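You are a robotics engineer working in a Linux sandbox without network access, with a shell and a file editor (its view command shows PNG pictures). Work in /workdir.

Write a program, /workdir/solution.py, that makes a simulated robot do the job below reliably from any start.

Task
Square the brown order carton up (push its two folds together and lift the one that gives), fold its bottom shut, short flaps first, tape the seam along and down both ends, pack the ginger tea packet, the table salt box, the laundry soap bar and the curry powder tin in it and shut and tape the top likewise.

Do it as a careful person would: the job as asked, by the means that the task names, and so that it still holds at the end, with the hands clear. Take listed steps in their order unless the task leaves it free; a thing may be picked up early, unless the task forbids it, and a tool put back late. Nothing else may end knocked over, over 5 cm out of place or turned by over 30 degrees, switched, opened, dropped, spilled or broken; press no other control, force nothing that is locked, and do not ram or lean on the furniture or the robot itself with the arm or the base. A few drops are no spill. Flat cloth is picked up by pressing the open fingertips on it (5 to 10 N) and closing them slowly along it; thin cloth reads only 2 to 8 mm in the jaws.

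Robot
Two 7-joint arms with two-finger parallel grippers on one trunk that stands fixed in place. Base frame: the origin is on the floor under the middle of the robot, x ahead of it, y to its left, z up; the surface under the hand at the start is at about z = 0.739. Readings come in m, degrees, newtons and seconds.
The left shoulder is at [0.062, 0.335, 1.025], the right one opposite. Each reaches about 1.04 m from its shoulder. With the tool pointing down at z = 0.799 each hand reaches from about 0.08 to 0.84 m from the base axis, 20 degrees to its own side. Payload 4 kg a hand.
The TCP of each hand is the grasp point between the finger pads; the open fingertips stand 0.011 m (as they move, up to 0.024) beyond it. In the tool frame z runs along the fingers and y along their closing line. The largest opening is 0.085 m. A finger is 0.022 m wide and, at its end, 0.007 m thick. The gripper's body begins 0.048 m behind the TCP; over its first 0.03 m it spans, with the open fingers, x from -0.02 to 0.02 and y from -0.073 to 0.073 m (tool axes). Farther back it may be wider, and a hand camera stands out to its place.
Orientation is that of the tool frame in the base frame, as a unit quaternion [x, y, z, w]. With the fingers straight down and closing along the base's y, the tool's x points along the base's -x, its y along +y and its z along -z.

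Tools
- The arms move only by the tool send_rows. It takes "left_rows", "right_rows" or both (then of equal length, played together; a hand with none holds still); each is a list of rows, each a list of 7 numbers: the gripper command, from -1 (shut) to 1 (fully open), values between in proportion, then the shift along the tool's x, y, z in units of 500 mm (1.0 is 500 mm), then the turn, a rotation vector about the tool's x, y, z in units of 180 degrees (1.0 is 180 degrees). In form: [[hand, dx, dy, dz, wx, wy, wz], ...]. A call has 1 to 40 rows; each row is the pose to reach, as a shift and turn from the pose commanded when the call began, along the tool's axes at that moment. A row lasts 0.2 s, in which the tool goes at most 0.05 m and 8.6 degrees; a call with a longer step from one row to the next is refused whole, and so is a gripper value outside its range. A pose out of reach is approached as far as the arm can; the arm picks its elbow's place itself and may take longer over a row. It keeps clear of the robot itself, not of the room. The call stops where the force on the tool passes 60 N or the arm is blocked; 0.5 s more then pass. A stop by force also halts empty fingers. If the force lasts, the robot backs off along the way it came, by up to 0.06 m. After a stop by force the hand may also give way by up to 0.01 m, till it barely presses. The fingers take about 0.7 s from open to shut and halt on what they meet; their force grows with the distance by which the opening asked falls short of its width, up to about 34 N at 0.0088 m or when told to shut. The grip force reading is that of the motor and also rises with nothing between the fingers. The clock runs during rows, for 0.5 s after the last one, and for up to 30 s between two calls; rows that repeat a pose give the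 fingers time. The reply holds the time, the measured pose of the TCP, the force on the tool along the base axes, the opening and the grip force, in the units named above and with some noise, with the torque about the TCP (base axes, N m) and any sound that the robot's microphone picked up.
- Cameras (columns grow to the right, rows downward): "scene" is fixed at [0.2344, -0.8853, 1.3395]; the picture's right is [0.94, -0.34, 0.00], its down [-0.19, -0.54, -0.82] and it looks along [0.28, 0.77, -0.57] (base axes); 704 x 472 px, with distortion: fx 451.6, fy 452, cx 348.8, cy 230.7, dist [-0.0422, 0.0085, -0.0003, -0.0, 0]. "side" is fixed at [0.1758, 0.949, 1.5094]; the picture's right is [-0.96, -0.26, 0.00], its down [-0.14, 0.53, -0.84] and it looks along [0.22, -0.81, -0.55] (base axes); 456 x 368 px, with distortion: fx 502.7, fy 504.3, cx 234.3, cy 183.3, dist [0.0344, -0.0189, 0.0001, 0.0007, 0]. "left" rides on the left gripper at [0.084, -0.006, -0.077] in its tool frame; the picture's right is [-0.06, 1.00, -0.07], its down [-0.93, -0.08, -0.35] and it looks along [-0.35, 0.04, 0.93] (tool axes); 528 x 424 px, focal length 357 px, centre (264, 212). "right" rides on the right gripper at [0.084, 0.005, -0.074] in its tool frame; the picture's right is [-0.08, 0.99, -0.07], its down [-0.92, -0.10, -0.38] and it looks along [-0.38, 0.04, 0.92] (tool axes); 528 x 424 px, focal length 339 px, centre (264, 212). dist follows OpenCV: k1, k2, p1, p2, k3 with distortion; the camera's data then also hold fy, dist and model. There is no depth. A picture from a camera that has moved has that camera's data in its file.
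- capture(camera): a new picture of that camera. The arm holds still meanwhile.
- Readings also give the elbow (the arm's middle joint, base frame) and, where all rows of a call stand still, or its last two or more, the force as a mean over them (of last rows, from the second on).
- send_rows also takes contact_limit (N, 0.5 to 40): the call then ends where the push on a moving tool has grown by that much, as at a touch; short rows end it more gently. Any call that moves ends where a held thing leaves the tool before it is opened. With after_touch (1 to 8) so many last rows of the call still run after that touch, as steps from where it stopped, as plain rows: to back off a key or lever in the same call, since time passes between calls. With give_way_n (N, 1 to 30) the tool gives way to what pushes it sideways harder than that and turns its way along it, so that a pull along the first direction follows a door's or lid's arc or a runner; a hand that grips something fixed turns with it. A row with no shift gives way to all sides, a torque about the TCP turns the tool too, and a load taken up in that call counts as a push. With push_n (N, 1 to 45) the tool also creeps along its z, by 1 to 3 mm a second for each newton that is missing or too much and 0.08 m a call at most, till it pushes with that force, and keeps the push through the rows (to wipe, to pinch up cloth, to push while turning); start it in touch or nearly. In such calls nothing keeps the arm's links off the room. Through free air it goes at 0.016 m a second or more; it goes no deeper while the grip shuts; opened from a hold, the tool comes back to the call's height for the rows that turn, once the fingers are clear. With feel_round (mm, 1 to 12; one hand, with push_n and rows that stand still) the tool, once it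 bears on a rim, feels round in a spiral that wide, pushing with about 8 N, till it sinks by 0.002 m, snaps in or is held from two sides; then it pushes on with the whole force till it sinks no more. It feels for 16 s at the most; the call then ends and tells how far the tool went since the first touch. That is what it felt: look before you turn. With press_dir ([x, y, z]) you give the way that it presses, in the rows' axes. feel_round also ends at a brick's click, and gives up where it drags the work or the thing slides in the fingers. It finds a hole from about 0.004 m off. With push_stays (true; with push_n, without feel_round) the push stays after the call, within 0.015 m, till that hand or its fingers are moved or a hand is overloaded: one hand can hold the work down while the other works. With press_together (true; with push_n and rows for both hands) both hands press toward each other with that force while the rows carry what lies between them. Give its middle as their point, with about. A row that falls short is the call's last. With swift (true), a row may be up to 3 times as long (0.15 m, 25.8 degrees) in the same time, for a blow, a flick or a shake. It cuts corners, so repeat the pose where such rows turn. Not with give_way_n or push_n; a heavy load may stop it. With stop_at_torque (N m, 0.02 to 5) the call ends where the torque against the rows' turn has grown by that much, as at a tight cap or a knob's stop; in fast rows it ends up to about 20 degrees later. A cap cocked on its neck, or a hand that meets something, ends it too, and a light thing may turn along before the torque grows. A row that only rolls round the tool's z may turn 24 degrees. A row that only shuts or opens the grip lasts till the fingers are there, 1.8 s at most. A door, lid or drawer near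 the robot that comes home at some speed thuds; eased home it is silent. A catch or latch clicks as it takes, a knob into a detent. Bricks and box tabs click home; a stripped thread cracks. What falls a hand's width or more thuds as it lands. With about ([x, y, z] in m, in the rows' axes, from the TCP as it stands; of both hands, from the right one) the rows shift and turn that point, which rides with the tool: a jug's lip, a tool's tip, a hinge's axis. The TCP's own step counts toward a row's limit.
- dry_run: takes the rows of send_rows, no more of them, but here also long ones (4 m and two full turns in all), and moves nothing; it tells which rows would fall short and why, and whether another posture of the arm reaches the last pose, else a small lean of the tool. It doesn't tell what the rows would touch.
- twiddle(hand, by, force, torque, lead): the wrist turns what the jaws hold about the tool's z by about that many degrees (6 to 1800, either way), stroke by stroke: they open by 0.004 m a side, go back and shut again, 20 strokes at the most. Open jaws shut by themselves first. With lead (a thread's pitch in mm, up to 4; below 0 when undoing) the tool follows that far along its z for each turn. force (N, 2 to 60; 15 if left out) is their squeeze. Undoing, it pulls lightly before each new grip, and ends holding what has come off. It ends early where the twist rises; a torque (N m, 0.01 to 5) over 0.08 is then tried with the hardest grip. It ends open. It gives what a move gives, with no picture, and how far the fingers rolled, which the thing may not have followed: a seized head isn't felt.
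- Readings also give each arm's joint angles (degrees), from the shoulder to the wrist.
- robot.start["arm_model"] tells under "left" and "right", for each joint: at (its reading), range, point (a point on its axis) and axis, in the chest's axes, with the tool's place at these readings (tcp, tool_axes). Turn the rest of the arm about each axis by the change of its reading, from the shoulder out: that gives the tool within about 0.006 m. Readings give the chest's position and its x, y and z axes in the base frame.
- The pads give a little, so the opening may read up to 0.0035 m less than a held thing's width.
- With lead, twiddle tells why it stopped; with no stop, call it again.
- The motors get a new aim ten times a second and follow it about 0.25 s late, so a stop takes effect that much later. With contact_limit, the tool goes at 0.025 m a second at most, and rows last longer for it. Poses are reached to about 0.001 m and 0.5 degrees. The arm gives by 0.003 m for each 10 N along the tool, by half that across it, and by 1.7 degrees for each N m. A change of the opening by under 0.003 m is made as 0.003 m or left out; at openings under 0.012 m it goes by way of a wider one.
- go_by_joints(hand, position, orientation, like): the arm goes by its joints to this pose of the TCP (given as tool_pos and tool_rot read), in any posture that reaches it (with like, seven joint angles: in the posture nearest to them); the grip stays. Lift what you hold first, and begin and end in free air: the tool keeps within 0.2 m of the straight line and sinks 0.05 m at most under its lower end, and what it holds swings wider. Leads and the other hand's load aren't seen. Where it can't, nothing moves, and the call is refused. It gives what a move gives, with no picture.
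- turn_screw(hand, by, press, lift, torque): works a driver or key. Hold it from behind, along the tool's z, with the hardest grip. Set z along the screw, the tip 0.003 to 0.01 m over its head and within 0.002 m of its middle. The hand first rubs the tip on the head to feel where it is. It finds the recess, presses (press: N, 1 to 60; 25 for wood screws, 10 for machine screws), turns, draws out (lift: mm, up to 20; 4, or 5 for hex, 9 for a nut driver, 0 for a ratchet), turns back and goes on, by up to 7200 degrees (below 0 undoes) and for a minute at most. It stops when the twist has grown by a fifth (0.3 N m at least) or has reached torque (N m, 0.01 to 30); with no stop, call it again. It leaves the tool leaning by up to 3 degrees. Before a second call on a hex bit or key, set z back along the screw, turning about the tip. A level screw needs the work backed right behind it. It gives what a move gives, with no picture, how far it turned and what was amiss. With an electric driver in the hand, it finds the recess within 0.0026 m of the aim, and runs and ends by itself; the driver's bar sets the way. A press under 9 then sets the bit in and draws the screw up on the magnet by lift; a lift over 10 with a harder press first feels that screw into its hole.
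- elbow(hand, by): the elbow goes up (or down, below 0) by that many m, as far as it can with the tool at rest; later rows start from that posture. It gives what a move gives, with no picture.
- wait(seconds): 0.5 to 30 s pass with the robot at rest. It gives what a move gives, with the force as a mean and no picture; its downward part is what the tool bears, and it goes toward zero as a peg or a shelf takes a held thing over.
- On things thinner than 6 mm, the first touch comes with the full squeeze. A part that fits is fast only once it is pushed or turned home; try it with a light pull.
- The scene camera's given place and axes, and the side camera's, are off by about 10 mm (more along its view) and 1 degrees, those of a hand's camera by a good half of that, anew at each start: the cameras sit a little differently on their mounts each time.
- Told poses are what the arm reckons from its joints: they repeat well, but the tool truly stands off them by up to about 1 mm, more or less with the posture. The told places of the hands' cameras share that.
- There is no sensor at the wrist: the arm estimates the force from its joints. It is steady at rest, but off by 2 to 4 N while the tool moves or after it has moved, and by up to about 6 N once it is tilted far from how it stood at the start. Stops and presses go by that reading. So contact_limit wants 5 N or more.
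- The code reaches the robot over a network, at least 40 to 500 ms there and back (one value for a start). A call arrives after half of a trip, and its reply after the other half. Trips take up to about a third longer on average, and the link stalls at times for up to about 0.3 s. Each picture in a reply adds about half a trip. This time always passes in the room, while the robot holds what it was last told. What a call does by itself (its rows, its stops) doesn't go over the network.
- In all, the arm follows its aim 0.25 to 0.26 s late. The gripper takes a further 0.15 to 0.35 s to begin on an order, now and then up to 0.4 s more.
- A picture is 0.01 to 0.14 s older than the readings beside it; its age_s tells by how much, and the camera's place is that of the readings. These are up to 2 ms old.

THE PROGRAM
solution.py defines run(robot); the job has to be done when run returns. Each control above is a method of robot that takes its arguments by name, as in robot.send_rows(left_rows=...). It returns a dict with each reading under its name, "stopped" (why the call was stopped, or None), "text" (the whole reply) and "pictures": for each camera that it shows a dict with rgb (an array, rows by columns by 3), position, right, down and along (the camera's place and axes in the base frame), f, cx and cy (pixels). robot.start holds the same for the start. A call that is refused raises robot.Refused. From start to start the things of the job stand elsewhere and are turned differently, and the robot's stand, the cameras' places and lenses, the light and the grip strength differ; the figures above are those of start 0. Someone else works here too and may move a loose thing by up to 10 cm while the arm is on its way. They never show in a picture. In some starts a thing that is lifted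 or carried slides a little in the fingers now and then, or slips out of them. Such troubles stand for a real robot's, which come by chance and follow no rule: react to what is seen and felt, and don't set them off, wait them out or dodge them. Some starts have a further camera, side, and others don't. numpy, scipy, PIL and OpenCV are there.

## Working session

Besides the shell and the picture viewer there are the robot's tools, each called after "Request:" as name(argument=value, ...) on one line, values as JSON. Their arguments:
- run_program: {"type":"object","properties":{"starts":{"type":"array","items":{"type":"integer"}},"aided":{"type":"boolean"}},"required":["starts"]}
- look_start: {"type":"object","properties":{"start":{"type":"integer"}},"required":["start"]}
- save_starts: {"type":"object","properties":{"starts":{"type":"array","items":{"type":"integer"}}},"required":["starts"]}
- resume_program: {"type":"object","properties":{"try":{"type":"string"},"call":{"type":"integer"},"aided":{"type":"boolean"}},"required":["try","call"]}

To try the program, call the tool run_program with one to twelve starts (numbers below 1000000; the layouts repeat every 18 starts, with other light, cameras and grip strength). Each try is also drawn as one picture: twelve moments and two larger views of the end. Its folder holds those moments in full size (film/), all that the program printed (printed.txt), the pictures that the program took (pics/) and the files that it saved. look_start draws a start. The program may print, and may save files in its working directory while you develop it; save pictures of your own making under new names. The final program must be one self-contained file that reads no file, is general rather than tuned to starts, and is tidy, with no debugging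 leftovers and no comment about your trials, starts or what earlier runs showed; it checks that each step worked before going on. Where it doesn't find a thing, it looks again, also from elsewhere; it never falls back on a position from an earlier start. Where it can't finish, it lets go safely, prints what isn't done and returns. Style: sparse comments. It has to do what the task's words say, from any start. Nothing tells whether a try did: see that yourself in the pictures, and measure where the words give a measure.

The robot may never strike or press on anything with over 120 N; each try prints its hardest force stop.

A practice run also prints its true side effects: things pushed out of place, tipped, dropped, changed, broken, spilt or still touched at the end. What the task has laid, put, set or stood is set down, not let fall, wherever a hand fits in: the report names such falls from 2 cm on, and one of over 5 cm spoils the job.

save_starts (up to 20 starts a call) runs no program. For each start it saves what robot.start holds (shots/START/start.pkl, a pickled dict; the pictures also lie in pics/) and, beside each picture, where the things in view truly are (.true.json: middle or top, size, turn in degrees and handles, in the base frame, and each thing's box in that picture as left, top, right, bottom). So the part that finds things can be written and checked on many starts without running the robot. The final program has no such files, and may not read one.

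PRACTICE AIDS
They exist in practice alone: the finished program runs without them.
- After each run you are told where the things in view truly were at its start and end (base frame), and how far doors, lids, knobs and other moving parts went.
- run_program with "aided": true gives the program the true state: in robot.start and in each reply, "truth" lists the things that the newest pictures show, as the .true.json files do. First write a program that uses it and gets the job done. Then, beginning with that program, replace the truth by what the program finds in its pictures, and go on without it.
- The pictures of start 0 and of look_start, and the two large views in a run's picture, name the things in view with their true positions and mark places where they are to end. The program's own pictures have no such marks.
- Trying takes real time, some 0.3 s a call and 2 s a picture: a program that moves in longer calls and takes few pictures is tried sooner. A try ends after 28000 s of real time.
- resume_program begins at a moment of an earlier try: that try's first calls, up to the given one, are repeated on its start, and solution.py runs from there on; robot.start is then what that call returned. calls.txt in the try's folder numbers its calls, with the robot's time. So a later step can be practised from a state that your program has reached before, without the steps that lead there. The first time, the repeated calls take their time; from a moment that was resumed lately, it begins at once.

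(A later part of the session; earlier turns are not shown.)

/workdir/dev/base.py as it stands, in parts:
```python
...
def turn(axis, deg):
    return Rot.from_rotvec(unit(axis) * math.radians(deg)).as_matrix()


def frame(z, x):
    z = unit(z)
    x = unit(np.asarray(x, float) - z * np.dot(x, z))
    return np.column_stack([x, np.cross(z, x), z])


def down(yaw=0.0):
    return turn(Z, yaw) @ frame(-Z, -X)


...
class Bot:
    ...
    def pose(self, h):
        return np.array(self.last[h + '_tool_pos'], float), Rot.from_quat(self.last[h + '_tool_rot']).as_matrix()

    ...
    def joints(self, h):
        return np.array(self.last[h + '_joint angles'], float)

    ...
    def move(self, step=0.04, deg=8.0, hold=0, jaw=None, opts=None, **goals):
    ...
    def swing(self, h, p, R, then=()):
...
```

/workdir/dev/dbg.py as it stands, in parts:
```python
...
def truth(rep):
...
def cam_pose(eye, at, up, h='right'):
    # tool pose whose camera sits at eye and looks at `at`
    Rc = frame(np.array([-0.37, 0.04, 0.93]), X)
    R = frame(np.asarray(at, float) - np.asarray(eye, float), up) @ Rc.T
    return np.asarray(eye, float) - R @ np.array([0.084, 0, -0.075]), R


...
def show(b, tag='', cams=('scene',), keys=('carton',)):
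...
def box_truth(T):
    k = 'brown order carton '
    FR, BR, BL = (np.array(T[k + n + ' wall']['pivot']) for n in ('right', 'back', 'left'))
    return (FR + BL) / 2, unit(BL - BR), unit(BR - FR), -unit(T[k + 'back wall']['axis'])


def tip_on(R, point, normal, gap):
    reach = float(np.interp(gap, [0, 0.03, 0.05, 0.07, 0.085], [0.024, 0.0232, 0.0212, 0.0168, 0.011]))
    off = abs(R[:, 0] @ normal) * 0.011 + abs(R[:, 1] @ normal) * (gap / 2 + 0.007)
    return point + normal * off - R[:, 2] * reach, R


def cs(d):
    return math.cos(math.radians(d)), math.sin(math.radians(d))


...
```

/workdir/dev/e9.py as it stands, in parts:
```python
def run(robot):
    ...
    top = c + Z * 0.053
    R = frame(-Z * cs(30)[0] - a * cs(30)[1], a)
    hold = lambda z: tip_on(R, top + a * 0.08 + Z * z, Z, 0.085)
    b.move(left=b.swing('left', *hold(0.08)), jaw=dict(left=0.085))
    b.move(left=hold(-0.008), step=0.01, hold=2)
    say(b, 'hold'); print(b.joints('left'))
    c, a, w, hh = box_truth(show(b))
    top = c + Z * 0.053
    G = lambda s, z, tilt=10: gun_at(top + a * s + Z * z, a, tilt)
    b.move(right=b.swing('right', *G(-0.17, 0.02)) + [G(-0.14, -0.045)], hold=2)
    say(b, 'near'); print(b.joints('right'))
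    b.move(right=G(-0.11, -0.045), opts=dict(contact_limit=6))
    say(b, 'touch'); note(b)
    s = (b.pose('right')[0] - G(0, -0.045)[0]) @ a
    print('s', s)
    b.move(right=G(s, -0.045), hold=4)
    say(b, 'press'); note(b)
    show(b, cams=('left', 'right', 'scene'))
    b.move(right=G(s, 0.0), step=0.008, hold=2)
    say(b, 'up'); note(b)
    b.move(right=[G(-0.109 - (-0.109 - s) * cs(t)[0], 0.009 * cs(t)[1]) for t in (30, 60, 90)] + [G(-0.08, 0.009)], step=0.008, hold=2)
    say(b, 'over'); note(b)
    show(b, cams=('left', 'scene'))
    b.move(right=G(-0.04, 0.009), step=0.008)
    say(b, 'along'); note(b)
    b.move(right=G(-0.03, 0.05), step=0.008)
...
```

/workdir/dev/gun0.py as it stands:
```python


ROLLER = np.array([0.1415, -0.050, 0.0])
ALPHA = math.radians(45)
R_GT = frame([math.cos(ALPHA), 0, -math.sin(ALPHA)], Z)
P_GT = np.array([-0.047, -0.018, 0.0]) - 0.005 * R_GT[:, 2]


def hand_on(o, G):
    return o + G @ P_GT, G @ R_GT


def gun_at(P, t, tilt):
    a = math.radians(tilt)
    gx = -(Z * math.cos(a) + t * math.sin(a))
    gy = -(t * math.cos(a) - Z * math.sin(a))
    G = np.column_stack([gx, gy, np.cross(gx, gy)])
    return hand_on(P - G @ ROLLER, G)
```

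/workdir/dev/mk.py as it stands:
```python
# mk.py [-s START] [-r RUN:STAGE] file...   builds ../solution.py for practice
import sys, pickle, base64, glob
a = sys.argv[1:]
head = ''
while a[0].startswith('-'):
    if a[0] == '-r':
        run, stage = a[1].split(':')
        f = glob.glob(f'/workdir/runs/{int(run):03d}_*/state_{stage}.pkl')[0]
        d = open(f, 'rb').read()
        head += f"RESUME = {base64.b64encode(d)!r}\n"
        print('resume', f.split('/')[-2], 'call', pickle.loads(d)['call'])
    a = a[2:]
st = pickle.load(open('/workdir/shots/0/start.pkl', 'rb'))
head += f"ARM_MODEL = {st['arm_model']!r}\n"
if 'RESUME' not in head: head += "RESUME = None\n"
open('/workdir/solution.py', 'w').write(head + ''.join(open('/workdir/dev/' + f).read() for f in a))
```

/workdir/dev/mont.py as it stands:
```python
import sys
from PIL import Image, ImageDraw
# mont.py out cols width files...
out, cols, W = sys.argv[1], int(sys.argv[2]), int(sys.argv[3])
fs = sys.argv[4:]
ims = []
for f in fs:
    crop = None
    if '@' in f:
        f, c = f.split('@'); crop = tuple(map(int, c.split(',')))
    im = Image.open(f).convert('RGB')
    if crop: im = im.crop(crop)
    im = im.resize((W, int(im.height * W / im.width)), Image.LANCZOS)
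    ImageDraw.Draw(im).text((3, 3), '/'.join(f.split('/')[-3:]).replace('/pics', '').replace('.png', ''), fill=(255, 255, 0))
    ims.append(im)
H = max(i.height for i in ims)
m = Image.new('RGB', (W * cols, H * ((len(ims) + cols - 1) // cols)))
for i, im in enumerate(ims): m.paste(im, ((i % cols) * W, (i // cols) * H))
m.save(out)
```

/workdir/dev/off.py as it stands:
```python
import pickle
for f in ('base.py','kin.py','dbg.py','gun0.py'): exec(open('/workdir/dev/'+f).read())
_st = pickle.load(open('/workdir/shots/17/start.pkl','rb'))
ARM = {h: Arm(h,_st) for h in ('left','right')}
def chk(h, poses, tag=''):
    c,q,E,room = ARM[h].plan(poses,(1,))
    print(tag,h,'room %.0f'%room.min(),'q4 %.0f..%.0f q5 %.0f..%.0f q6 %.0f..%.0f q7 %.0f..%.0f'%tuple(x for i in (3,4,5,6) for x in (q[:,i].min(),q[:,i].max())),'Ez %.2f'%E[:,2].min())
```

Request:
resume_program(try="019_start17", call=96, aided=true)

```text
start 17: the program crashed; ended at 219 s after 5 calls; force stops 0; side effects: order carton back bottom is still touched; order carton front bottom is still touched; order tape gun is still touched; picture: runs/020_start17/film.png
truly, at the start (base frame, m): brown order carton middle [0.515, 0.007, 0.746], turned -71.0 degrees; ginger tea packet middle [0.343, 0.229, 0.762], turned 49.0 degrees; brown order carton inside top [0.473, -0.008, 0.822], turned -71.0 degrees; table salt box middle [0.285, 0.405, 0.764], turned -116.0 degrees; laundry soap bar middle [0.591, 0.37, 0.761], turned 117.0 degrees; curry powder tin middle [0.476, 0.312, 0.765], turned -131.0 degrees; brown order carton back bottom flap middle [0.48, -0.164, 0.755], turned to 0.0 degrees (shut 90.0, open 0.0); brown order carton front bottom flap middle [0.431, -0.023, 0.746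], turned to 0.0 degrees (shut 90.0, open 0.0); brown order carton left bottom flap middle [0.425, 0.007, 0.752], turned to 0.0 degrees (shut 90.0, open 0.0); brown order carton back wall middle [0.564, -0.135, 0.755], turned to 178.0 degrees (shut 90.0, open 0.0); brown order carton right bottom flap middle [0.494, -0.191, 0.748], turned to -0.0 degrees (shut 90.0, open 0.0); brown order carton left wall middle [0.505, 0.035, 0.752], turned to 2.0 degrees (shut 90.0, open 0.0); brown order carton right wall middle [0.574, -0.164, 0.748], turned to 2.0 degrees (shut 90.0, open 0.0); brown order carton back top flap middle [0.648, -0.106, 0.755], turned to 0.0 degrees (shut 90.0, open 0.0); brown order carton left top flap middle [0.585, 0.063, 0.752], turned to 0.0 degrees (shut 90.0, open 0.0); brown order carton front top flap middle [0.599, 0.036, 0.746], turned to 0.0 degrees (shut 90.0, open 0.0)
truly, at the end (base frame, m): brown order carton middle [0.463, -0.068, 0.87], turned -97.0 degrees; ginger tea packet middle [0.343, 0.229, 0.762], turned 49.0 degrees; brown order carton inside top [0.539, -0.077, 0.915], turned -97.0 degrees; table salt box middle [0.285, 0.405, 0.764], turned -116.0 degrees; laundry soap bar middle [0.591, 0.37, 0.761], turned 117.0 degrees; curry powder tin middle [0.476, 0.312, 0.765], turned -131.0 degrees; brown order carton left bottom flap middle [0.549, -0.007, 0.91], turned to 100.6 degrees (shut 90.0, open 0.0); brown order carton left wall middle [0.553, 0.03, 0.87], turned to 91.2 degrees (shut 90.0, open 0.0); red tape gun middle [0.643, -0.386, 1.023], turned -13.0 degrees; brown order carton back bottom flap middle [0.578, -0.079, 0.923], turned to 86.6 degrees (shut 90.0, open 0.0); brown order carton front bottom flap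 middle [0.501, -0.073, 0.923], turned to 87.5 degrees (shut 90.0, open 0.0); brown order carton back wall middle [0.616, -0.084, 0.87], turned to 88.8 degrees (shut 90.0, open 0.0); brown order carton left top flap middle [0.553, 0.03, 0.786], turned to 0.0 degrees (shut 90.0, open 0.0); brown order carton right bottom flap middle [0.529, -0.144, 0.911], turned to 100.0 degrees (shut 90.0, open 0.0); brown order carton back top flap middle [0.615, -0.084, 0.782], turned to 1.1 degrees (shut 90.0, open 0.0); brown order carton front top flap middle [0.464, -0.068, 0.782], turned to 1.6 degrees (shut 90.0, open 0.0)
truly, parts that move: brown order carton back bottom flap turns from 90 (shut) to 0 (open) degrees: 0 at the start, 0 to 91 on the way, 86.6 at the end; brown order carton front bottom flap turns from 90 (shut) to 0 (open) degrees: 0 at the start, 0 to 91.1 on the way, 87.5 at the end; brown order carton left bottom flap turns from 90 (shut) to 0 (open) degrees: 0 at the start, 0 to 172 on the way, 100.6 at the end; brown order carton back wall turns from 90 (shut) to 0 (open) degrees: 178 at the start, 88 to 178 on the way, 88.8 at the end; brown order carton right bottom flap turns from 90 (shut) to 0 (open) degrees: -0 at the start, -0 to 172 on the way, 100 at the end; brown order carton left wall turns from 90 (shut) to 0 (open) degrees: 2 at the start, 2 to 92 on the way, 91.2 at the end; brown order carton right wall turns from 90 (shut) to 0 (open) degrees: 2 at the start, 2 to 92 on the way, 91.2 at the end; brown order carton back top flap turns from 90 (shut) to 0 (open) degrees: 0 at the start, 0 to 3.8 on the way, 1.1 at the end
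 [ [0.462, -0.068, 0.87] y-97.0 t90] fbf:53.1 bbf:52.9 lbf:100.6 rbf:100.0 lw:91.2 
hold t 218.8 stop None | l [0.5502 0.0075 0.9372] F [1.0, -0.4, 14.3] gap 0.0872 g 4.6 | r [ 0.5891 -0.3909  1.0256] F [-1.1, 1.6, -5.6] gap 0.022 g 40.9
[  -0.8   43.   -34.7   79.8   -7.3   53.2 -102.3]
 [ [0.463, -0.068, 0.87] y-97.0 t90] lbf:100.6 lw:91.2 bbf:86.6 fbf:87.5 rbf:100.0 
Traceback (most recent call last):
  File "solution.py", line 291, in run
    c, a, w, hh = box_truth(show(b))
                  ~~~~~~~~~^^^^^^^^^
  File "solution.py", line 241, in box_truth
    FR, BR, BL = (np.array(T[k + n + ' wall']['pivot']) for n in ('right', 'back', 'left'))
    ^^^^^^^^^^
  File "solution.py", line 241, in <genexpr>
    FR, BR, BL = (np.array(T[k + n + ' wall']['pivot']) for n in ('right', 'back', 'left'))
                           ~^^^^^^^^^^^^^^^^^
KeyError: 'brown order carton right wall'
```

```bash
cd /workdir && python3 - <<'E'
s=open('dev/e9.py').read()
i=s.index("    c, a, w, hh = box_truth"); j=s.index("    G = lambda")
s=s[:i]+"""    b.jaw['left'] = 0.085
    a = turn(Z, -6.5) @ Y
    top = np.array([0.5395, -0.076, 0.923])
    R = frame(-Z * cs(30)[0] - a * cs(30)[1], a)
    hold = lambda z: tip_on(R, top + a * 0.08 + Z * z, Z, 0.085)
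    b.aim['left'] = hold(-0.008)
    b.move(left=hold(-0.011))
"""+s[j:]
s=s.replace("cams=('left', 'right', 'scene')","cams=('left', 'right', 'side')")
open('dev/e9.py','w').write(s)
E
cd dev && python3 mk.py base.py kin.py dbg.py gun0.py e9.py
```

```text
(no output)
```

Request:
resume_program(try="020_start17", call=101, aided=true)

```text
start 17: the program ran to its end; ended at 242 s after 16 calls; force stops 0; side effects: order carton back bottom is still touched; order carton front bottom is still touched; order tape gun is still touched; picture: runs/021_start17/film.png
truly, at the start (base frame, m): brown order carton middle [0.515, 0.007, 0.746], turned -71.0 degrees; ginger tea packet middle [0.343, 0.229, 0.762], turned 49.0 degrees; brown order carton inside top [0.473, -0.008, 0.822], turned -71.0 degrees; table salt box middle [0.285, 0.405, 0.764], turned -116.0 degrees; laundry soap bar middle [0.591, 0.37, 0.761], turned 117.0 degrees; curry powder tin middle [0.476, 0.312, 0.765], turned -131.0 degrees; brown order carton back bottom flap middle [0.48, -0.164, 0.755], turned to 0.0 degrees (shut 90.0, open 0.0); brown order carton front bottom flap middle [0.431, -0.023, 0.746], turned to 0.0 degrees (shut 90.0, open 0.0); brown order carton left bottom flap middle [0.425, 0.007, 0.752], turned to 0.0 degrees (shut 90.0, open 0.0); brown order carton back wall middle [0.564, -0.135, 0.755], turned to 178.0 degrees (shut 90.0, open 0.0); brown order carton right bottom flap middle [0.494, -0.191, 0.748], turned to -0.0 degrees (shut 90.0, open 0.0); brown order carton left wall middle [0.505, 0.035, 0.752], turned to 2.0 degrees (shut 90.0, open 0.0); brown order carton right wall middle [0.574, -0.164, 0.748], turned to 2.0 degrees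 (shut 90.0, open 0.0); brown order carton back top flap middle [0.648, -0.106, 0.755], turned to 0.0 degrees (shut 90.0, open 0.0); brown order carton left top flap middle [0.585, 0.063, 0.752], turned to 0.0 degrees (shut 90.0, open 0.0); brown order carton front top flap middle [0.599, 0.036, 0.746], turned to 0.0 degrees (shut 90.0, open 0.0)
truly, at the end (base frame, m): brown order carton middle [0.463, -0.068, 0.87], turned -97.0 degrees; ginger tea packet middle [0.343, 0.229, 0.762], turned 49.0 degrees; brown order carton inside top [0.539, -0.077, 0.915], turned -97.0 degrees; table salt box middle [0.285, 0.405, 0.764], turned -116.0 degrees; laundry soap bar middle [0.591, 0.37, 0.761], turned 117.0 degrees; curry powder tin middle [0.476, 0.312, 0.765], turned -131.0 degrees; brown order carton left bottom flap middle [0.549, -0.007, 0.91], turned to 100.6 degrees (shut 90.0, open 0.0); brown order carton left wall middle [0.553, 0.03, 0.87], turned to 91.1 degrees (shut 90.0, open 0.0); red tape gun middle [0.532, -0.13, 1.119], turned -98.0 degrees; brown order carton back bottom flap middle [0.578, -0.079, 0.921], turned to 90.7 degrees (shut 90.0, open 0.0); brown order carton front bottom flap middle [0.501, -0.072, 0.921], turned to 90.8 degrees (shut 90.0, open 0.0); brown order carton back wall middle [0.616, -0.084, 0.87], turned to 88.9 degrees (shut 90.0, open 0.0); brown order carton left top flap middle [0.553, 0.03, 0.786], turned to 0.0 degrees (shut 90.0, open 0.0); brown order carton right bottom flap middle [0.53, -0.144, 0.911], turned to 100.0 degrees (shut 90.0, open 0.0); brown order carton back top flap middle [0.615, -0.084, 0.782], turned to 1.3 degrees (shut 90.0, open 0.0); brown order carton front top flap middle [0.464, -0.068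, 0.782], turned to 1.3 degrees (shut 90.0, open 0.0)
truly, parts that move: brown order carton back bottom flap turns from 90 (shut) to 0 (open) degrees: 0 at the start, 0 to 90.7 on the way, 90.7 at the end; brown order carton front bottom flap turns from 90 (shut) to 0 (open) degrees: 0 at the start, 0 to 90.8 on the way, 90.8 at the end; brown order carton left bottom flap turns from 90 (shut) to 0 (open) degrees: 0 at the start, 0 to 100.6 on the way, 100.6 at the end; brown order carton back wall turns from 90 (shut) to 0 (open) degrees: 178 at the start, 88.8 to 178 on the way, 88.9 at the end; brown order carton right bottom flap turns from 90 (shut) to 0 (open) degrees: -0 at the start, -0 to 100 on the way, 100 at the end; brown order carton left wall turns from 90 (shut) to 0 (open) degrees: 2 at the start, 2 to 91.2 on the way, 91.1 at the end; brown order carton right wall turns from 90 (shut) to 0 (open) degrees: 2 at the start, 2 to 91.2 on the way, 91.2 at the end; brown order carton back top flap turns from 90 (shut) to 0 (open) degrees: 0 at the start, 0 to 1.3 on the way, 1.3 at the end
near t 227.9 stop None | l [0.5505 0.0074 0.935 ] F [0.5, -0.5, 15.4] gap 0.0872 g 5.2 | r [ 0.5207 -0.2129  1.0716] F [-0.3, -1.1, -4.0] gap 0.022 g 40.3
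[-13.    9.7 -55.  114.1  64.1  50.9  98.6]
touch t 229.7 stop None | l [0.5506 0.0086 0.9349] F [0.8, 1.5, 15.4] gap 0.0876 g 5.9 | r [ 0.5235 -0.1862  1.0714] F [-2.0, -6.2, -5.3] gap 0.022 g 40.6
   > heard: rip | stops so far: 2, the hardest at 64 N
s -0.11313564232951702
press t 231.4 stop None | l [0.5506 0.0082 0.9349] F [0.7, 0.9, 15.7] gap 0.0876 g 5.5 | r [ 0.5228 -0.1883  1.0715] F [-1.2, -4.0, -4.0] gap 0.022 g 41.0
   > stops so far: 2, the hardest at 64 N
 [ [0.463, -0.067, 0.871] y-97.0 t90] lbf:100.6 lw:91.2 bbf:90.2 fbf:90.7 rbf:100.0 
up t 234.5 stop None | l [0.5506 0.0081 0.9349] F [0.9, 0.6, 15.5] gap 0.0872 g 6.0 | r [ 0.5228 -0.1879  1.1177] F [-1.8, -2.1, -3.7] gap 0.022 g 41.1
   > stops so far: 2, the hardest at 64 N
over t 237.0 stop None | l [0.5501 0.0075 0.9347] F [1.7, -0.7, 14.3] gap 0.0872 g 4.8 | r [ 0.5268 -0.1517  1.1298] F [-1.2, -1.4, 3.0] gap 0.022 g 40.5
   > heard: rip | stops so far: 2, the hardest at 64 N
 [ [0.463, -0.068, 0.87] y-97.0 t90] lbf:100.6 lw:91.1 bbf:90.7 fbf:90.8 rbf:100.0 
along t 239.2 stop None | l [0.55   0.0075 0.9347] F [1.7, -0.8, 14.3] gap 0.0872 g 5.3 | r [ 0.5311 -0.1128  1.1298] F [0.1, -4.1, 2.7] gap 0.022 g 40.2
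   > heard: rip | stops so far: 2, the hardest at 64 N
lift t 241.1 stop None | l [0.5501 0.0075 0.9347] F [1.6, -0.6, 14.4] gap 0.0872 g 5.1 | r [ 0.5327 -0.1035  1.1664] F [-0.5, -1.0, -4.9] gap 0.022 g 40.7
   > stops so far: 2, the hardest at 64 N
 [ [0.463, -0.068, 0.87] y-97.0 t90] lbf:100.6 lw:91.1 bbf:90.7 fbf:90.8 rbf:100.0 
[{'name': 'red tape gun', 'centre': [0.532, -0.13, 1.119], 'size': [0.307, 0.125, 0.058], 'yaw': -98.0, 'tilt': 90, 'foot_top_z': [0.957, 1.281], 'handles': [[0.536, -0.097, 1.208]]}]
```

```bash
cd /workdir && ls runs/021*/pics/*.png | xargs -n1 basename | tr '\n' ' '; tail -16 runs/021*/calls.txt | tr '\n' ';'; python3 dev/mont.py v/a.png 3 520 $(ls runs/021*/pics/*left.png | tail -3) $(ls runs/021*/pics/*side.png | tail -2) $(ls runs/021*/pics/*right.png | tail -1)
```

```text
134_scene.png 140_left.png 141_right.png 142_side.png 145_left.png 146_scene.png 149_left.png 150_right.png 151_side.png 102 219.9 s send_rows;103 227.9 s send_rows;104 229.7 s send_rows;105 231.4 s send_rows;106 231.6 s capture;107 231.9 s capture;108 232.2 s capture;109 234.5 s send_rows;110 237.0 s send_rows;111 237.2 s capture;112 237.5 s capture;113 239.2 s send_rows;114 241.1 s send_rows;115 241.3 s capture;116 241.6 s capture;117 241.9 s capture;
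```

View /workdir/v/a.png

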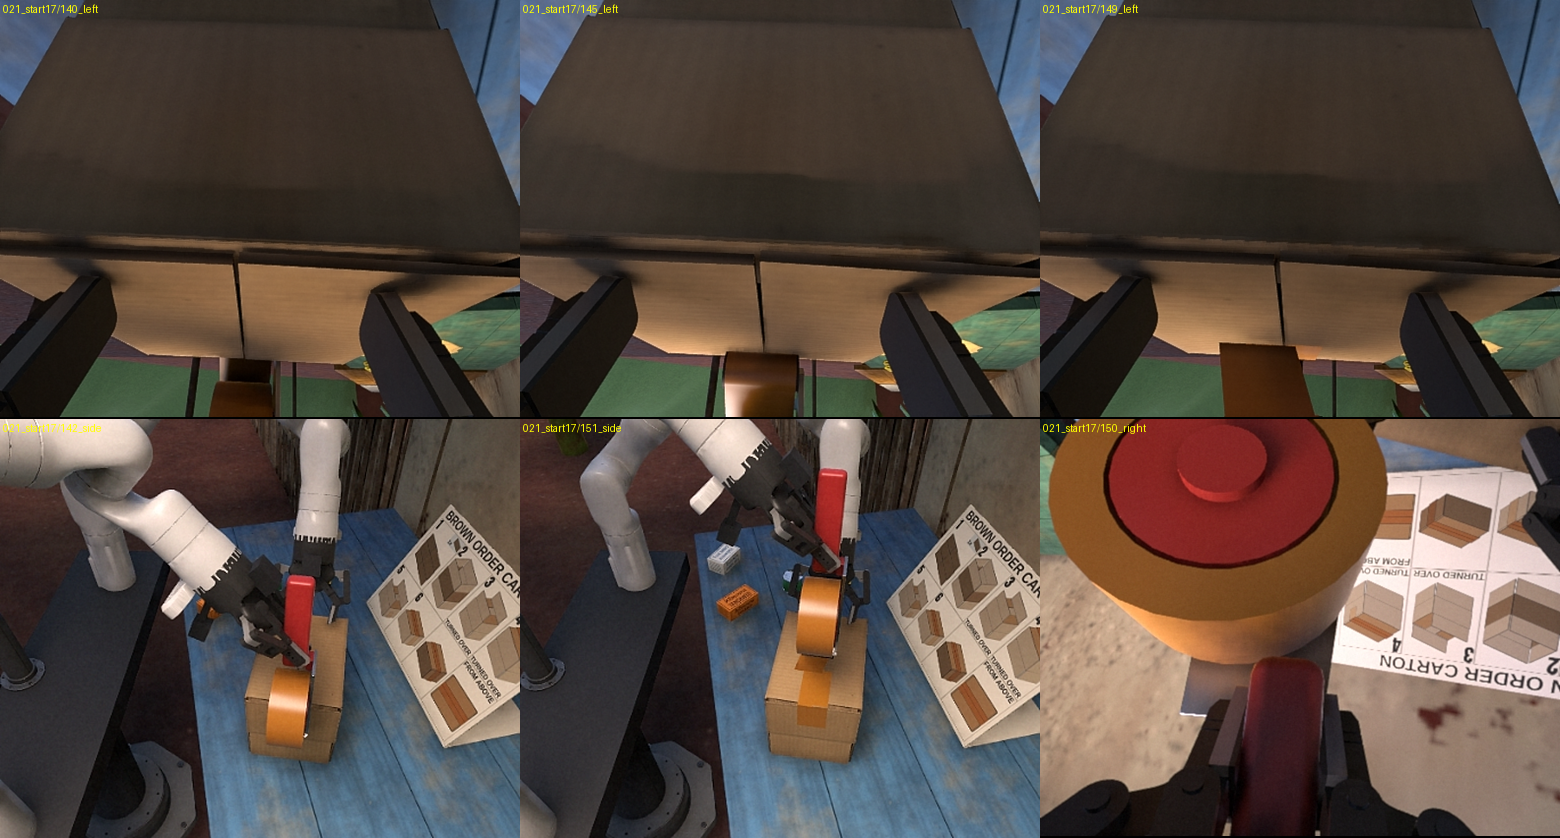

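```bash
cd /workdir
cat > dev/e9.py <<'E'


def run(robot):
    b = Bot(robot)
    b.jaw = dict(left=0.085, right=0)
    a = turn(Z, -6.5) @ Y
    top = np.array([0.5395, -0.076, 0.923])
    G = lambda s, z, tilt=10: gun_at(top + a * s + Z * z, a, tilt)
    b.aim['right'] = G(-0.03, 0.05)
    print([k for k in b.last])
    p, R = b.pose('left')
    b.move(left=[(p + Z * 0.06, R), (p + Z * 0.06 + Y * 0.3, R)], step=0.02)
    show(b)
    b.move(left=b.swing('left', *cam_pose([0.66, 0.2, 1.06], top + a * 0.11, -X)))
    print(b.joints('left'))
    def go(tag, L, **k):
        b.move(right=L, step=0.008, deg=3, hold=2, **k)
        r = b.last
        print(tag, r['stopped'], 'err', (b.pose('right')[0] - L[-1][0]) * 1000, 'F', r.get('right_mean force'), r.get('heard'), b.joints('right')[[3, 5]])
        show(b, cams=('left',))
    go('down', [G(-0.04, 0.009)])
    go('along', [G(0.09, 0.009, 50)])
    go('corner', [G(0.109 + 0.011 * cs(t)[1], 0.009 * cs(t)[0], 50) for t in (0, 30, 60, 90)])
    go('end', [G(0.12, -0.05, 50)])
    for t, s in ((40, 0.121), (30, 0.126), (20, 0.13), (10, 0.134)):
        go(f'tilt {t}', [G(s, -0.05, t)])
    go('off', [G(0.16, -0.05, 10)])
    go('up', [G(0.17, 0.03, 10)])
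E
cd dev && python3 mk.py base.py kin.py dbg.py gun0.py e9.py
```

```text
(no output)
```

Request:
resume_program(try="021_start17", call=117, aided=true)

```text
start 17: the program ran to its end; ended at 276 s after 23 calls; force stops 0; side effects: order tape gun is still touched; picture: runs/022_start17/film.png
truly, at the start (base frame, m): brown order carton middle [0.515, 0.007, 0.746], turned -71.0 degrees; ginger tea packet middle [0.343, 0.229, 0.762], turned 49.0 degrees; brown order carton inside top [0.473, -0.008, 0.822], turned -71.0 degrees; table salt box middle [0.285, 0.405, 0.764], turned -116.0 degrees; laundry soap bar middle [0.591, 0.37, 0.761], turned 117.0 degrees; curry powder tin middle [0.476, 0.312, 0.765], turned -131.0 degrees; brown order carton back bottom flap middle [0.48, -0.164, 0.755], turned to 0.0 degrees (shut 90.0, open 0.0); brown order carton front bottom flap middle [0.431, -0.023, 0.746], turned to 0.0 degrees (shut 90.0, open 0.0); brown order carton left bottom flap middle [0.425, 0.007, 0.752], turned to 0.0 degrees (shut 90.0, open 0.0); brown order carton back wall middle [0.564, -0.135, 0.755], turned to 178.0 degrees (shut 90.0, open 0.0); brown order carton right bottom flap middle [0.494, -0.191, 0.748], turned to -0.0 degrees (shut 90.0, open 0.0); brown order carton left wall middle [0.505, 0.035, 0.752], turned to 2.0 degrees (shut 90.0, open 0.0); brown order carton right wall middle [0.574, -0.164, 0.748], turned to 2.0 degrees (shut 90.0, open 0.0); brown order carton back top flap middle [0.648, -0.106, 0.755], turned to 0.0 degrees (shut 90.0, open 0.0); brown order carton left top flap middle [0.585, 0.063, 0.752], turned to 0.0 degrees (shut 90.0, open 0.0); brown order carton front top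 flap middle [0.599, 0.036, 0.746], turned to 0.0 degrees (shut 90.0, open 0.0)
truly, at the end (base frame, m): brown order carton middle [0.513, -0.038, 0.746], turned 179.0 degrees; ginger tea packet middle [0.343, 0.229, 0.762], turned 49.0 degrees; brown order carton inside top [0.513, 0.007, 0.822], turned 179.0 degrees; table salt box middle [0.285, 0.405, 0.764], turned -116.0 degrees; laundry soap bar middle [0.591, 0.37, 0.761], turned 117.0 degrees; curry powder tin middle [0.476, 0.312, 0.765], turned -131.0 degrees; red tape gun middle [0.54, 0.069, 1.094], turned -135.0 degrees; brown order carton back bottom flap middle [0.516, 0.012, 0.861], turned to 90.8 degrees (shut 90.0, open 0.0); brown order carton back wall middle [0.516, -0.038, 0.899], turned to 88.9 degrees (shut 90.0, open 0.0); brown order carton left bottom flap middle [0.584, 0.001, 0.823], turned to 100.6 degrees (shut 90.0, open 0.0); brown order carton left wall middle [0.621, -0.039, 0.823], turned to 91.1 degrees (shut 90.0, open 0.0); brown order carton front bottom flap middle [0.513, 0.012, 0.784], turned to 90.8 degrees (shut 90.0, open 0.0); brown order carton back top flap middle [0.515, -0.127, 0.9], turned to -0.7 degrees (shut 90.0, open 0.0); brown order carton right bottom flap middle [0.446, 0.003, 0.822], turned to 100.2 degrees (shut 90.0, open 0.0); brown order carton left top flap middle [0.62, -0.124, 0.823], turned to -0.0 degrees (shut 90.0, open 0.0); carton leaflet middle [0.862, 0.078, 0.877], turned -76.0 degrees
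truly, parts that move: brown order carton back bottom flap turns from 90 (shut) to 0 (open) degrees: 0 at the start, 0 to 90.8 on the way, 90.8 at the end; brown order carton front bottom flap turns from 90 (shut) to 0 (open) degrees: 0 at the start, 0 to 90.8 on the way, 90.8 at the end; brown order carton left bottom flap turns from 90 (shut) to 0 (open) degrees: 0 at the start, 0 to 100.6 on the way, 100.6 at the end; brown order carton back wall turns from 90 (shut) to 0 (open) degrees: 178 at the start, 88.8 to 178 on the way, 88.9 at the end; brown order carton right bottom flap turns from 90 (shut) to 0 (open) degrees: -0 at the start, -0 to 100.2 on the way, 100.2 at the end; brown order carton left wall turns from 90 (shut) to 0 (open) degrees: 2 at the start, 2 to 91.2 on the way, 91.1 at the end; brown order carton right wall turns from 90 (shut) to 0 (open) degrees: 2 at the start, 2 to 91.1 on the way, 91.1 at the end; brown order carton back top flap turns from 90 (shut) to 0 (open) degrees: 0 at the start, -4 to 1.3 on the way, -0.7 at the end
['stopped', 'text', 't', 'left_tool_pos', 'left_tool_rot', 'left_wrist_force', 'left_moment', 'left_finger_gap', 'left_grip_force', 'left_joint angles', 'left_elbow', 'right_tool_pos', 'right_tool_rot', 'right_wrist_force', 'right_moment', 'right_finger_gap', 'right_grip_force', 'right_joint angles', 'right_elbow', 'chest position', 'chest axes', 'stops so far', 'taken', 'truth', 'pictures', 'arm_model']
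 [ [0.463, -0.067, 0.87] y-97.0 t90] lbf:100.6 bbf:90.7 lw:91.1 fbf:90.8 rbf:100.0 
[  2.   78.4 -68.3   9.2  13.  118.1  54.7]
down None err [-0.3665  0.5216  3.1252] F [-0.15, -1.35, 4.98] None [94.9 72. ]
 [ [0.463, -0.067, 0.87] y-97.0 t90] lbf:100.6 lw:91.1 bbf:90.8 fbf:90.8 rbf:100.1 
along None err [ -1.4001 -21.9468   5.0485] F None rip, rip, rip, rip, rip [  1.9 113.5]
 [ [0.463, -0.067, 0.87] y-97.0 t90] lbf:100.6 lw:91.1 bbf:90.8 fbf:90.8 rbf:100.1 
corner None err [ -4.9961 -51.054   13.5485] F None None [  1.1 113.5]
 [ [0.463, -0.067, 0.87] y-97.0 t90] lbf:100.6 lw:91.1 bbf:90.8 fbf:90.8 rbf:100.0 
end None err [ -4.8961 -49.654   61.6485] F None None [  1.2 113.4]
 [ [0.463, -0.067, 0.87] y-97.0 t90] lbf:100.6 lw:91.1 bbf:90.8 fbf:90.8 rbf:100.0 
tilt 40 None err [ -1.8834 -23.1112  41.923 ] F None None [  1.2 113.3]
 [ [0.463, -0.067, 0.87] y-97.0 t90] lbf:100.6 lw:91.1 bbf:90.8 fbf:90.8 rbf:100.0 
tilt 30 None err [ 2.6169  1.9438 20.0923] F [6.58, -8.05, 33.41] rip [ 37.4 101.9]
 [ [0.456, -0.067, 0.87] y-97.0 t90] lbf:100.6 lw:91.1 bbf:90.8 fbf:90.8 rbf:100.0 btf:-4.0 
tilt 20 None err [ -4.6348  10.1545 -30.899 ] F [-2.01, -0.95, -4.92] snap [62.3 85.9]
 [ [0.513, -0.038, 0.746] y179.0 t0] bbf:90.8 lbf:100.6 lw:91.1 fbf:90.8 rbf:100.2 
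tilt 10 None err [ 0.7361 -0.1599  0.6252] F [-1.42, -1.86, -5.87] None [73.  79.5]
 [ [0.513, -0.038, 0.746] y179.0 t0] bbf:90.8 lbf:100.6 lw:91.1 fbf:90.8 rbf:100.2 
off None err [-0.5072  0.0073 -0.3748] F [-4.14, -2.97, -4.78] None [67.  81.9]
 [ [0.513, -0.038, 0.746] y179.0 t0] bbf:90.8 lbf:100.6 lw:91.1 fbf:90.8 rbf:100.2 
up None err [ 0.8608 -0.4284  0.2252] F [-1.75, -1.83, -3.69] None [52.7 90.5]
 [ [0.513, -0.038, 0.746] y179.0 t0] bbf:90.8 lbf:100.6 lw:91.1 fbf:90.8 rbf:100.2
```

```bash
cd /workdir && tail -24 runs/022*/calls.txt | tr '\n' ';'; python3 dev/mont.py v/a.png 4 400 $(ls runs/022*/pics/*left.png | tail -9 | sed -n '1,6p;8,9p')
```

```text
117 241.9 s capture;118 243.2 s send_rows;119 243.4 s capture;120 248.9 s send_rows;121 251.1 s send_rows;122 251.4 s capture;123 258.5 s send_rows;124 258.7 s capture;125 259.8 s send_rows;126 259.9 s capture;127 261.1 s send_rows;128 261.2 s capture;129 262.2 s send_rows;130 262.5 s capture;131 265.1 s send_rows;132 265.2 s capture;133 267.4 s send_rows;134 267.5 s capture;135 270.1 s send_rows;136 270.3 s capture;137 272.3 s send_rows;138 272.5 s capture;139 275.8 s send_rows;140 276.0 s capture;
```

View /workdir/v/a.png

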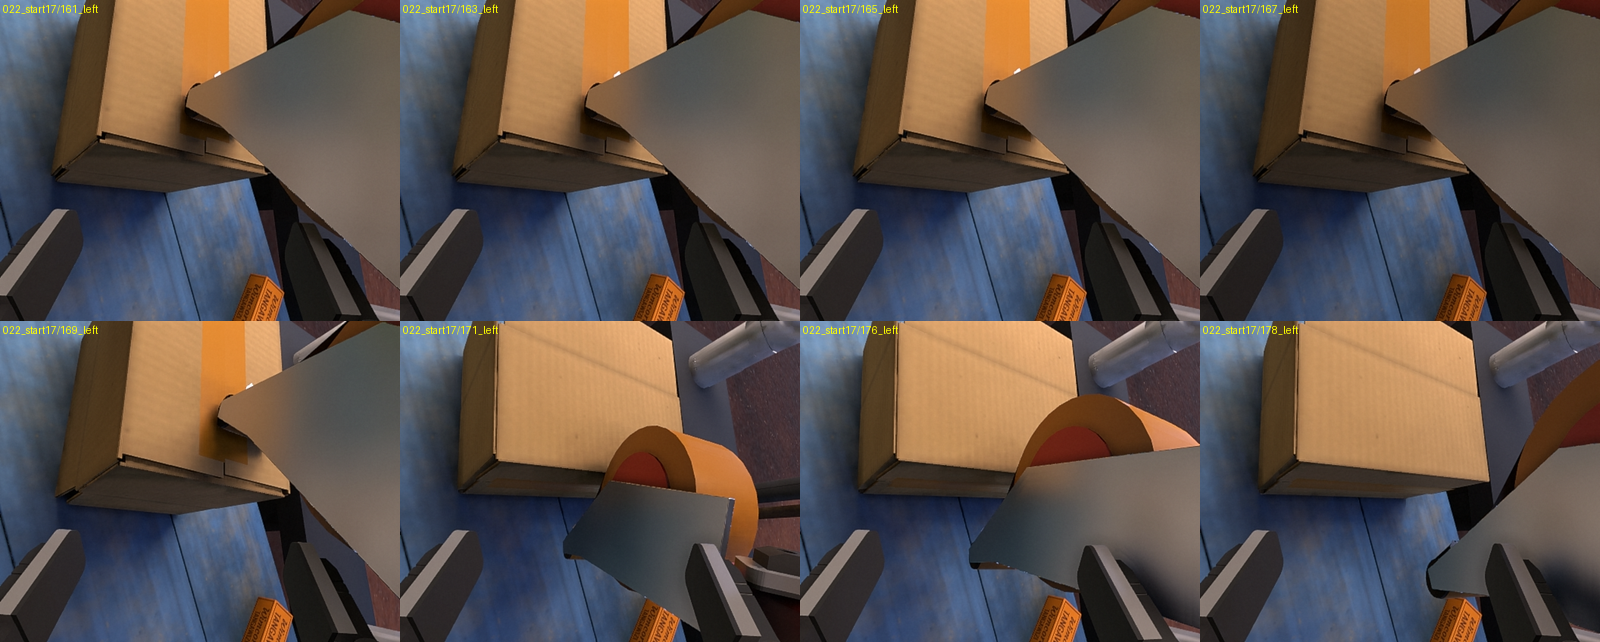

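```bash
cd /workdir && cat > /tmp/t.py <<'E'
exec(open('/workdir/dev/off.py').read())
a = turn(Z, -6.5) @ Y
for sh in ([0,-0.1,0],[0,-0.15,0],[0.02,-0.13,0]):
  top = np.array([0.5395, -0.076, 0.923])+sh
  G = lambda s, z, tilt=10: gun_at(top + a * s + Z * z, a, tilt)
  chk('right',[G(-0.03,0.05,20),G(-0.04,0.01,20),G(0.09,0.01,60),G(0.12,-0.05,60),G(0.12,-0.05,10)],str(sh))
  chk('left',[cam_pose(top+[0.11,0.3,0.06], top + a * 0.11-Z*0.03, -X)])
  chk('left',[cam_pose(top+[-0.14,0.3,0.0], top + a * 0.11-Z*0.03, -Z)])
E
python3 /tmp/t.py
```

```text
[0, -0.1, 0] right room 11 q4 29..101 q5 38..68 q6 61..101 q7 91..147 Ez 1.16
 left room -45 q4 9..9 q5 -48..-48 q6 126..126 q7 179..179 Ez 1.05
 left room 5 q4 140..140 q5 -153..-153 q6 37..37 q7 9..9 Ez 1.39
[0, -0.15, 0] right room 23 q4 50..106 q5 46..62 q6 56..94 q7 95..136 Ez 1.21
 left room -49 q4 9..9 q5 -49..-49 q6 123..123 q7 178..178 Ez 1.05
 left room 8 q4 137..137 q5 -166..-166 q6 37..37 q7 14..14 Ez 1.39
[0.02, -0.13, 0] right room 20 q4 38..101 q5 47..61 q6 56..95 q7 97..143 Ez 1.18
 left room -57 q4 9..9 q5 -48..-48 q6 124..124 q7 178..178 Ez 1.05
 left room 9 q4 136..136 q5 -157..-157 q6 35..35 q7 10..10 Ez 1.39
```

```bash
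cd /workdir && cat > dev/e9.py <<'E'


def run(robot):
    b = Bot(robot)
    b.jaw = dict(left=0.085, right=0)
    a = turn(Z, -6.5) @ Y
    top = np.array([0.5395, -0.076, 0.923])
    G = lambda s, z, tilt=10: gun_at(top + a * s + Z * z, a, tilt)
    b.aim['right'] = G(-0.03, 0.05)
    p, R = b.pose('left')
    b.move(left=(p + Z * 0.02, R), right=G(-0.04, 0.016))
    # push the carton along by its end wall
    q = p + a * 0.05 - Z * 0.11
    b.move(left=[(p + a * 0.05 + Z * 0.02, R), (q, R)], step=0.02)
    b.move(left=(q - a * 0.018, R), step=0.01)
    top = top - a * 0.15
    b.move(left=(q - a * 0.168, R), right=G(-0.04, 0.016), step=0.01)
    b.move(left=b.swing('left', np.array([0.3, 0.7, 1.0]), down(-90)))
    T = show(b, cams=('scene', 'side'))
    c, a, w, _ = box_truth(T)
    print(c + Z * 0.053 - top)
    top = c + Z * 0.053
    def go(tag, L, **k):
        b.move(right=L, step=0.008, deg=3, hold=2, **k)
        r = b.last
        print(tag, r['stopped'], 'err', (b.pose('right')[0] - L[-1][0]) * 1000, 'F', r.get('right_mean force'), r.get('heard'), b.joints('right')[[3, 5]])
        show(b, keys=('xx',))
        print('    ', truth(b.seen)['brown order carton']['centre'], truth(b.seen)['brown order carton']['tilt'])
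    go('down', [G(-0.04, 0.009)])
    go('along', [G(0.09, 0.009, 60)])
    go('corner', [G(0.109 + 0.012 * cs(t)[1], 0.010 * cs(t)[0], 60) for t in (0, 30, 60, 90)])
    go('end', [G(0.121, -0.05, 60)])
    for t, s in ((45, 0.121), (35, 0.124), (25, 0.128), (10, 0.134)):
        go(f'tilt {t}', [G(s, -0.05, t)])
    go('down', [G(0.134, -0.06, 10)])
    go('off', [G(0.17, -0.06, 10)])
    go('up', [G(0.17, 0.05, 10)])
E
cd dev && python3 mk.py base.py kin.py dbg.py gun0.py e9.py
```

```text
(no output)
```

Request:
resume_program(try="021_start17", call=117, aided=true)

```text
start 17: the program ran to its end; ended at 291 s after 29 calls; force stops 0; side effects: order tape gun is still touched; picture: runs/023_start17/film.png
truly, at the start (base frame, m): brown order carton middle [0.515, 0.007, 0.746], turned -71.0 degrees; ginger tea packet middle [0.343, 0.229, 0.762], turned 49.0 degrees; brown order carton inside top [0.473, -0.008, 0.822], turned -71.0 degrees; table salt box middle [0.285, 0.405, 0.764], turned -116.0 degrees; laundry soap bar middle [0.591, 0.37, 0.761], turned 117.0 degrees; curry powder tin middle [0.476, 0.312, 0.765], turned -131.0 degrees; brown order carton back bottom flap middle [0.48, -0.164, 0.755], turned to 0.0 degrees (shut 90.0, open 0.0); brown order carton front bottom flap middle [0.431, -0.023, 0.746], turned to 0.0 degrees (shut 90.0, open 0.0); brown order carton left bottom flap middle [0.425, 0.007, 0.752], turned to 0.0 degrees (shut 90.0, open 0.0); brown order carton back wall middle [0.564, -0.135, 0.755], turned to 178.0 degrees (shut 90.0, open 0.0); brown order carton right bottom flap middle [0.494, -0.191, 0.748], turned to -0.0 degrees (shut 90.0, open 0.0); brown order carton left wall middle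 [0.505, 0.035, 0.752], turned to 2.0 degrees (shut 90.0, open 0.0); brown order carton right wall middle [0.574, -0.164, 0.748], turned to 2.0 degrees (shut 90.0, open 0.0); brown order carton back top flap middle [0.648, -0.106, 0.755], turned to 0.0 degrees (shut 90.0, open 0.0); brown order carton left top flap middle [0.585, 0.063, 0.752], turned to 0.0 degrees (shut 90.0, open 0.0); brown order carton front top flap middle [0.599, 0.036, 0.746], turned to 0.0 degrees (shut 90.0, open 0.0)
truly, at the end (base frame, m): brown order carton middle [0.437, -0.248, 0.87], turned -100.0 degrees; brown order carton inside top [0.513, -0.261, 0.915], turned -100.0 degrees; table salt box middle [0.285, 0.405, 0.764], turned -116.0 degrees; laundry soap bar middle [0.591, 0.37, 0.761], turned 117.0 degrees; curry powder tin middle [0.476, 0.312, 0.765], turned -131.0 degrees; red tape gun middle [0.538, -0.085, 1.121], turned -106.0 degrees; brown order carton left bottom flap middle [0.526, -0.192, 0.91], turned to 100.6 degrees (shut 90.0, open 0.0); brown order carton left wall middle [0.532, -0.155, 0.87], turned to 91.1 degrees (shut 90.0, open 0.0); brown order carton front bottom flap middle [0.475, -0.255, 0.921], turned to 90.7 degrees (shut 90.0, open 0.0); brown order carton back bottom flap middle [0.551, -0.265, 0.921], turned to 90.8 degrees (shut 90.0, open 0.0); brown order carton back wall middle [0.589, -0.272, 0.87], turned to 88.9 degrees (shut 90.0, open 0.0); brown order carton right bottom flap middle [0.5, -0.328, 0.911], turned to 100.0 degrees (shut 90.0, open 0.0); brown order carton left top flap middle [0.532, -0.155, 0.786], turned to 0.0 degrees (shut 90.0, open 0.0); brown order carton right wall middle [0.494, -0.365, 0.87], turned to 91.1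 degrees (shut 90.0, open 0.0); brown order carton front top flap middle [0.438, -0.248, 0.782], turned to 1.4 degrees (shut 90.0, open 0.0); brown order carton back top flap middle [0.589, -0.272, 0.782], turned to 0.6 degrees (shut 90.0, open 0.0)
truly, parts that move: brown order carton back bottom flap turns from 90 (shut) to 0 (open) degrees: 0 at the start, 0 to 90.8 on the way, 90.8 at the end; brown order carton front bottom flap turns from 90 (shut) to 0 (open) degrees: 0 at the start, 0 to 90.8 on the way, 90.7 at the end; brown order carton left bottom flap turns from 90 (shut) to 0 (open) degrees: 0 at the start, 0 to 100.6 on the way, 100.6 at the end; brown order carton back wall turns from 90 (shut) to 0 (open) degrees: 178 at the start, 88.9 to 178 on the way, 88.9 at the end; brown order carton right bottom flap turns from 90 (shut) to 0 (open) degrees: -0 at the start, -0 to 100 on the way, 100 at the end; brown order carton left wall turns from 90 (shut) to 0 (open) degrees: 2 at the start, 2 to 91.1 on the way, 91.1 at the end; brown order carton right wall turns from 90 (shut) to 0 (open) degrees: 2 at the start, 2 to 91.1 on the way, 91.1 at the end; brown order carton back top flap turns from 90 (shut) to 0 (open) degrees: 0 at the start, 0 to 1.3 on the way, 0.6 at the end
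 [ [0.442, -0.221, 0.87] y-99.0 t90] fbf:90.7 bbf:90.7 rbf:100.0 lbf:100.6 lw:91.1 
[-0.004  -0.0055  0.    ]
down None err [0.498  1.4858 3.2252] F [-0.72, -0.78, 2.68] None [110.5  44.1]
 
     [0.442, -0.221, 0.87] 90
along None err [-0.4461  0.5491  0.8694] F [0.05, -2.46, 0.0] rip, rip, rip, rip, rip [ 54.9 107.3]
 
     [0.442, -0.221, 0.87] 90
corner None err [0.0401 0.7096 0.2694] F [2.23, -1.8, -4.21] None [ 45.9 108.4]
 
     [0.442, -0.221, 0.87] 90
end None err [ 0.0401  0.2096 -0.1306] F [0.96, -2.67, -3.49] None [ 49.2 105.9]
 
     [0.442, -0.221, 0.87] 90
tilt 45 None err [-0.3116  0.5231 -0.117 ] F [-0.85, -0.69, -3.76] None [65.2 97. ]
 
     [0.442, -0.222, 0.87] 90
tilt 35 None err [-0.2235  1.2461 -0.5607] F [0.95, -1.52, -4.02] None [75.4 89.9]
 
     [0.442, -0.222, 0.87] 90
tilt 25 None err [-0.0996  0.5014  0.1329] F [-0.07, -1.82, -4.84] None [85.  80.3]
 
     [0.442, -0.222, 0.87] 90
tilt 10 None err [0.1401 0.7091 0.0252] F [-0.4, -1.22, -2.83] None [98.8 62.8]
 
     [0.44, -0.235, 0.87] 90
down None err [0.0401 1.0091 0.1252] F [0.07, -0.43, -2.39] snap [99.9 62. ]
 
     [0.437, -0.248, 0.87] 90
off None err [0.066  1.0277 0.0252] F [-1.51, 0.72, -6.69] None [94.2 65.8]
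 
     [0.437, -0.248, 0.87] 90
up None err [-0.534   1.4277  0.2252] F [-0.39, -1.21, -4.42] None [79.6 76.8]
 
     [0.437, -0.248, 0.87] 90
```

```bash
cd /workdir && tail -30 runs/023*/calls.txt | tr '\n' ';'; python3 dev/mont.py v/a.png 4 400 $(ls runs/023*/pics/*scene.png | tail -10 | sed -n '1,4p;6,7p;9,10p' | sed 's/$/@300,0,560,240/')
```

```text
117 241.9 s capture;118 243.0 s send_rows;119 245.7 s send_rows;120 246.7 s send_rows;121 250.8 s send_rows;122 256.6 s send_rows;123 256.7 s capture;124 257.0 s capture;125 258.5 s send_rows;126 258.7 s capture;127 267.2 s send_rows;128 267.4 s capture;129 269.7 s send_rows;130 269.9 s capture;131 272.4 s send_rows;132 272.6 s capture;133 275.2 s send_rows;134 275.4 s capture;135 277.3 s send_rows;136 277.5 s capture;137 279.5 s send_rows;138 279.7 s capture;139 282.0 s send_rows;140 282.2 s capture;141 284.6 s send_rows;142 284.7 s capture;143 286.9 s send_rows;144 287.1 s capture;145 291.0 s send_rows;146 291.2 s capture;
```

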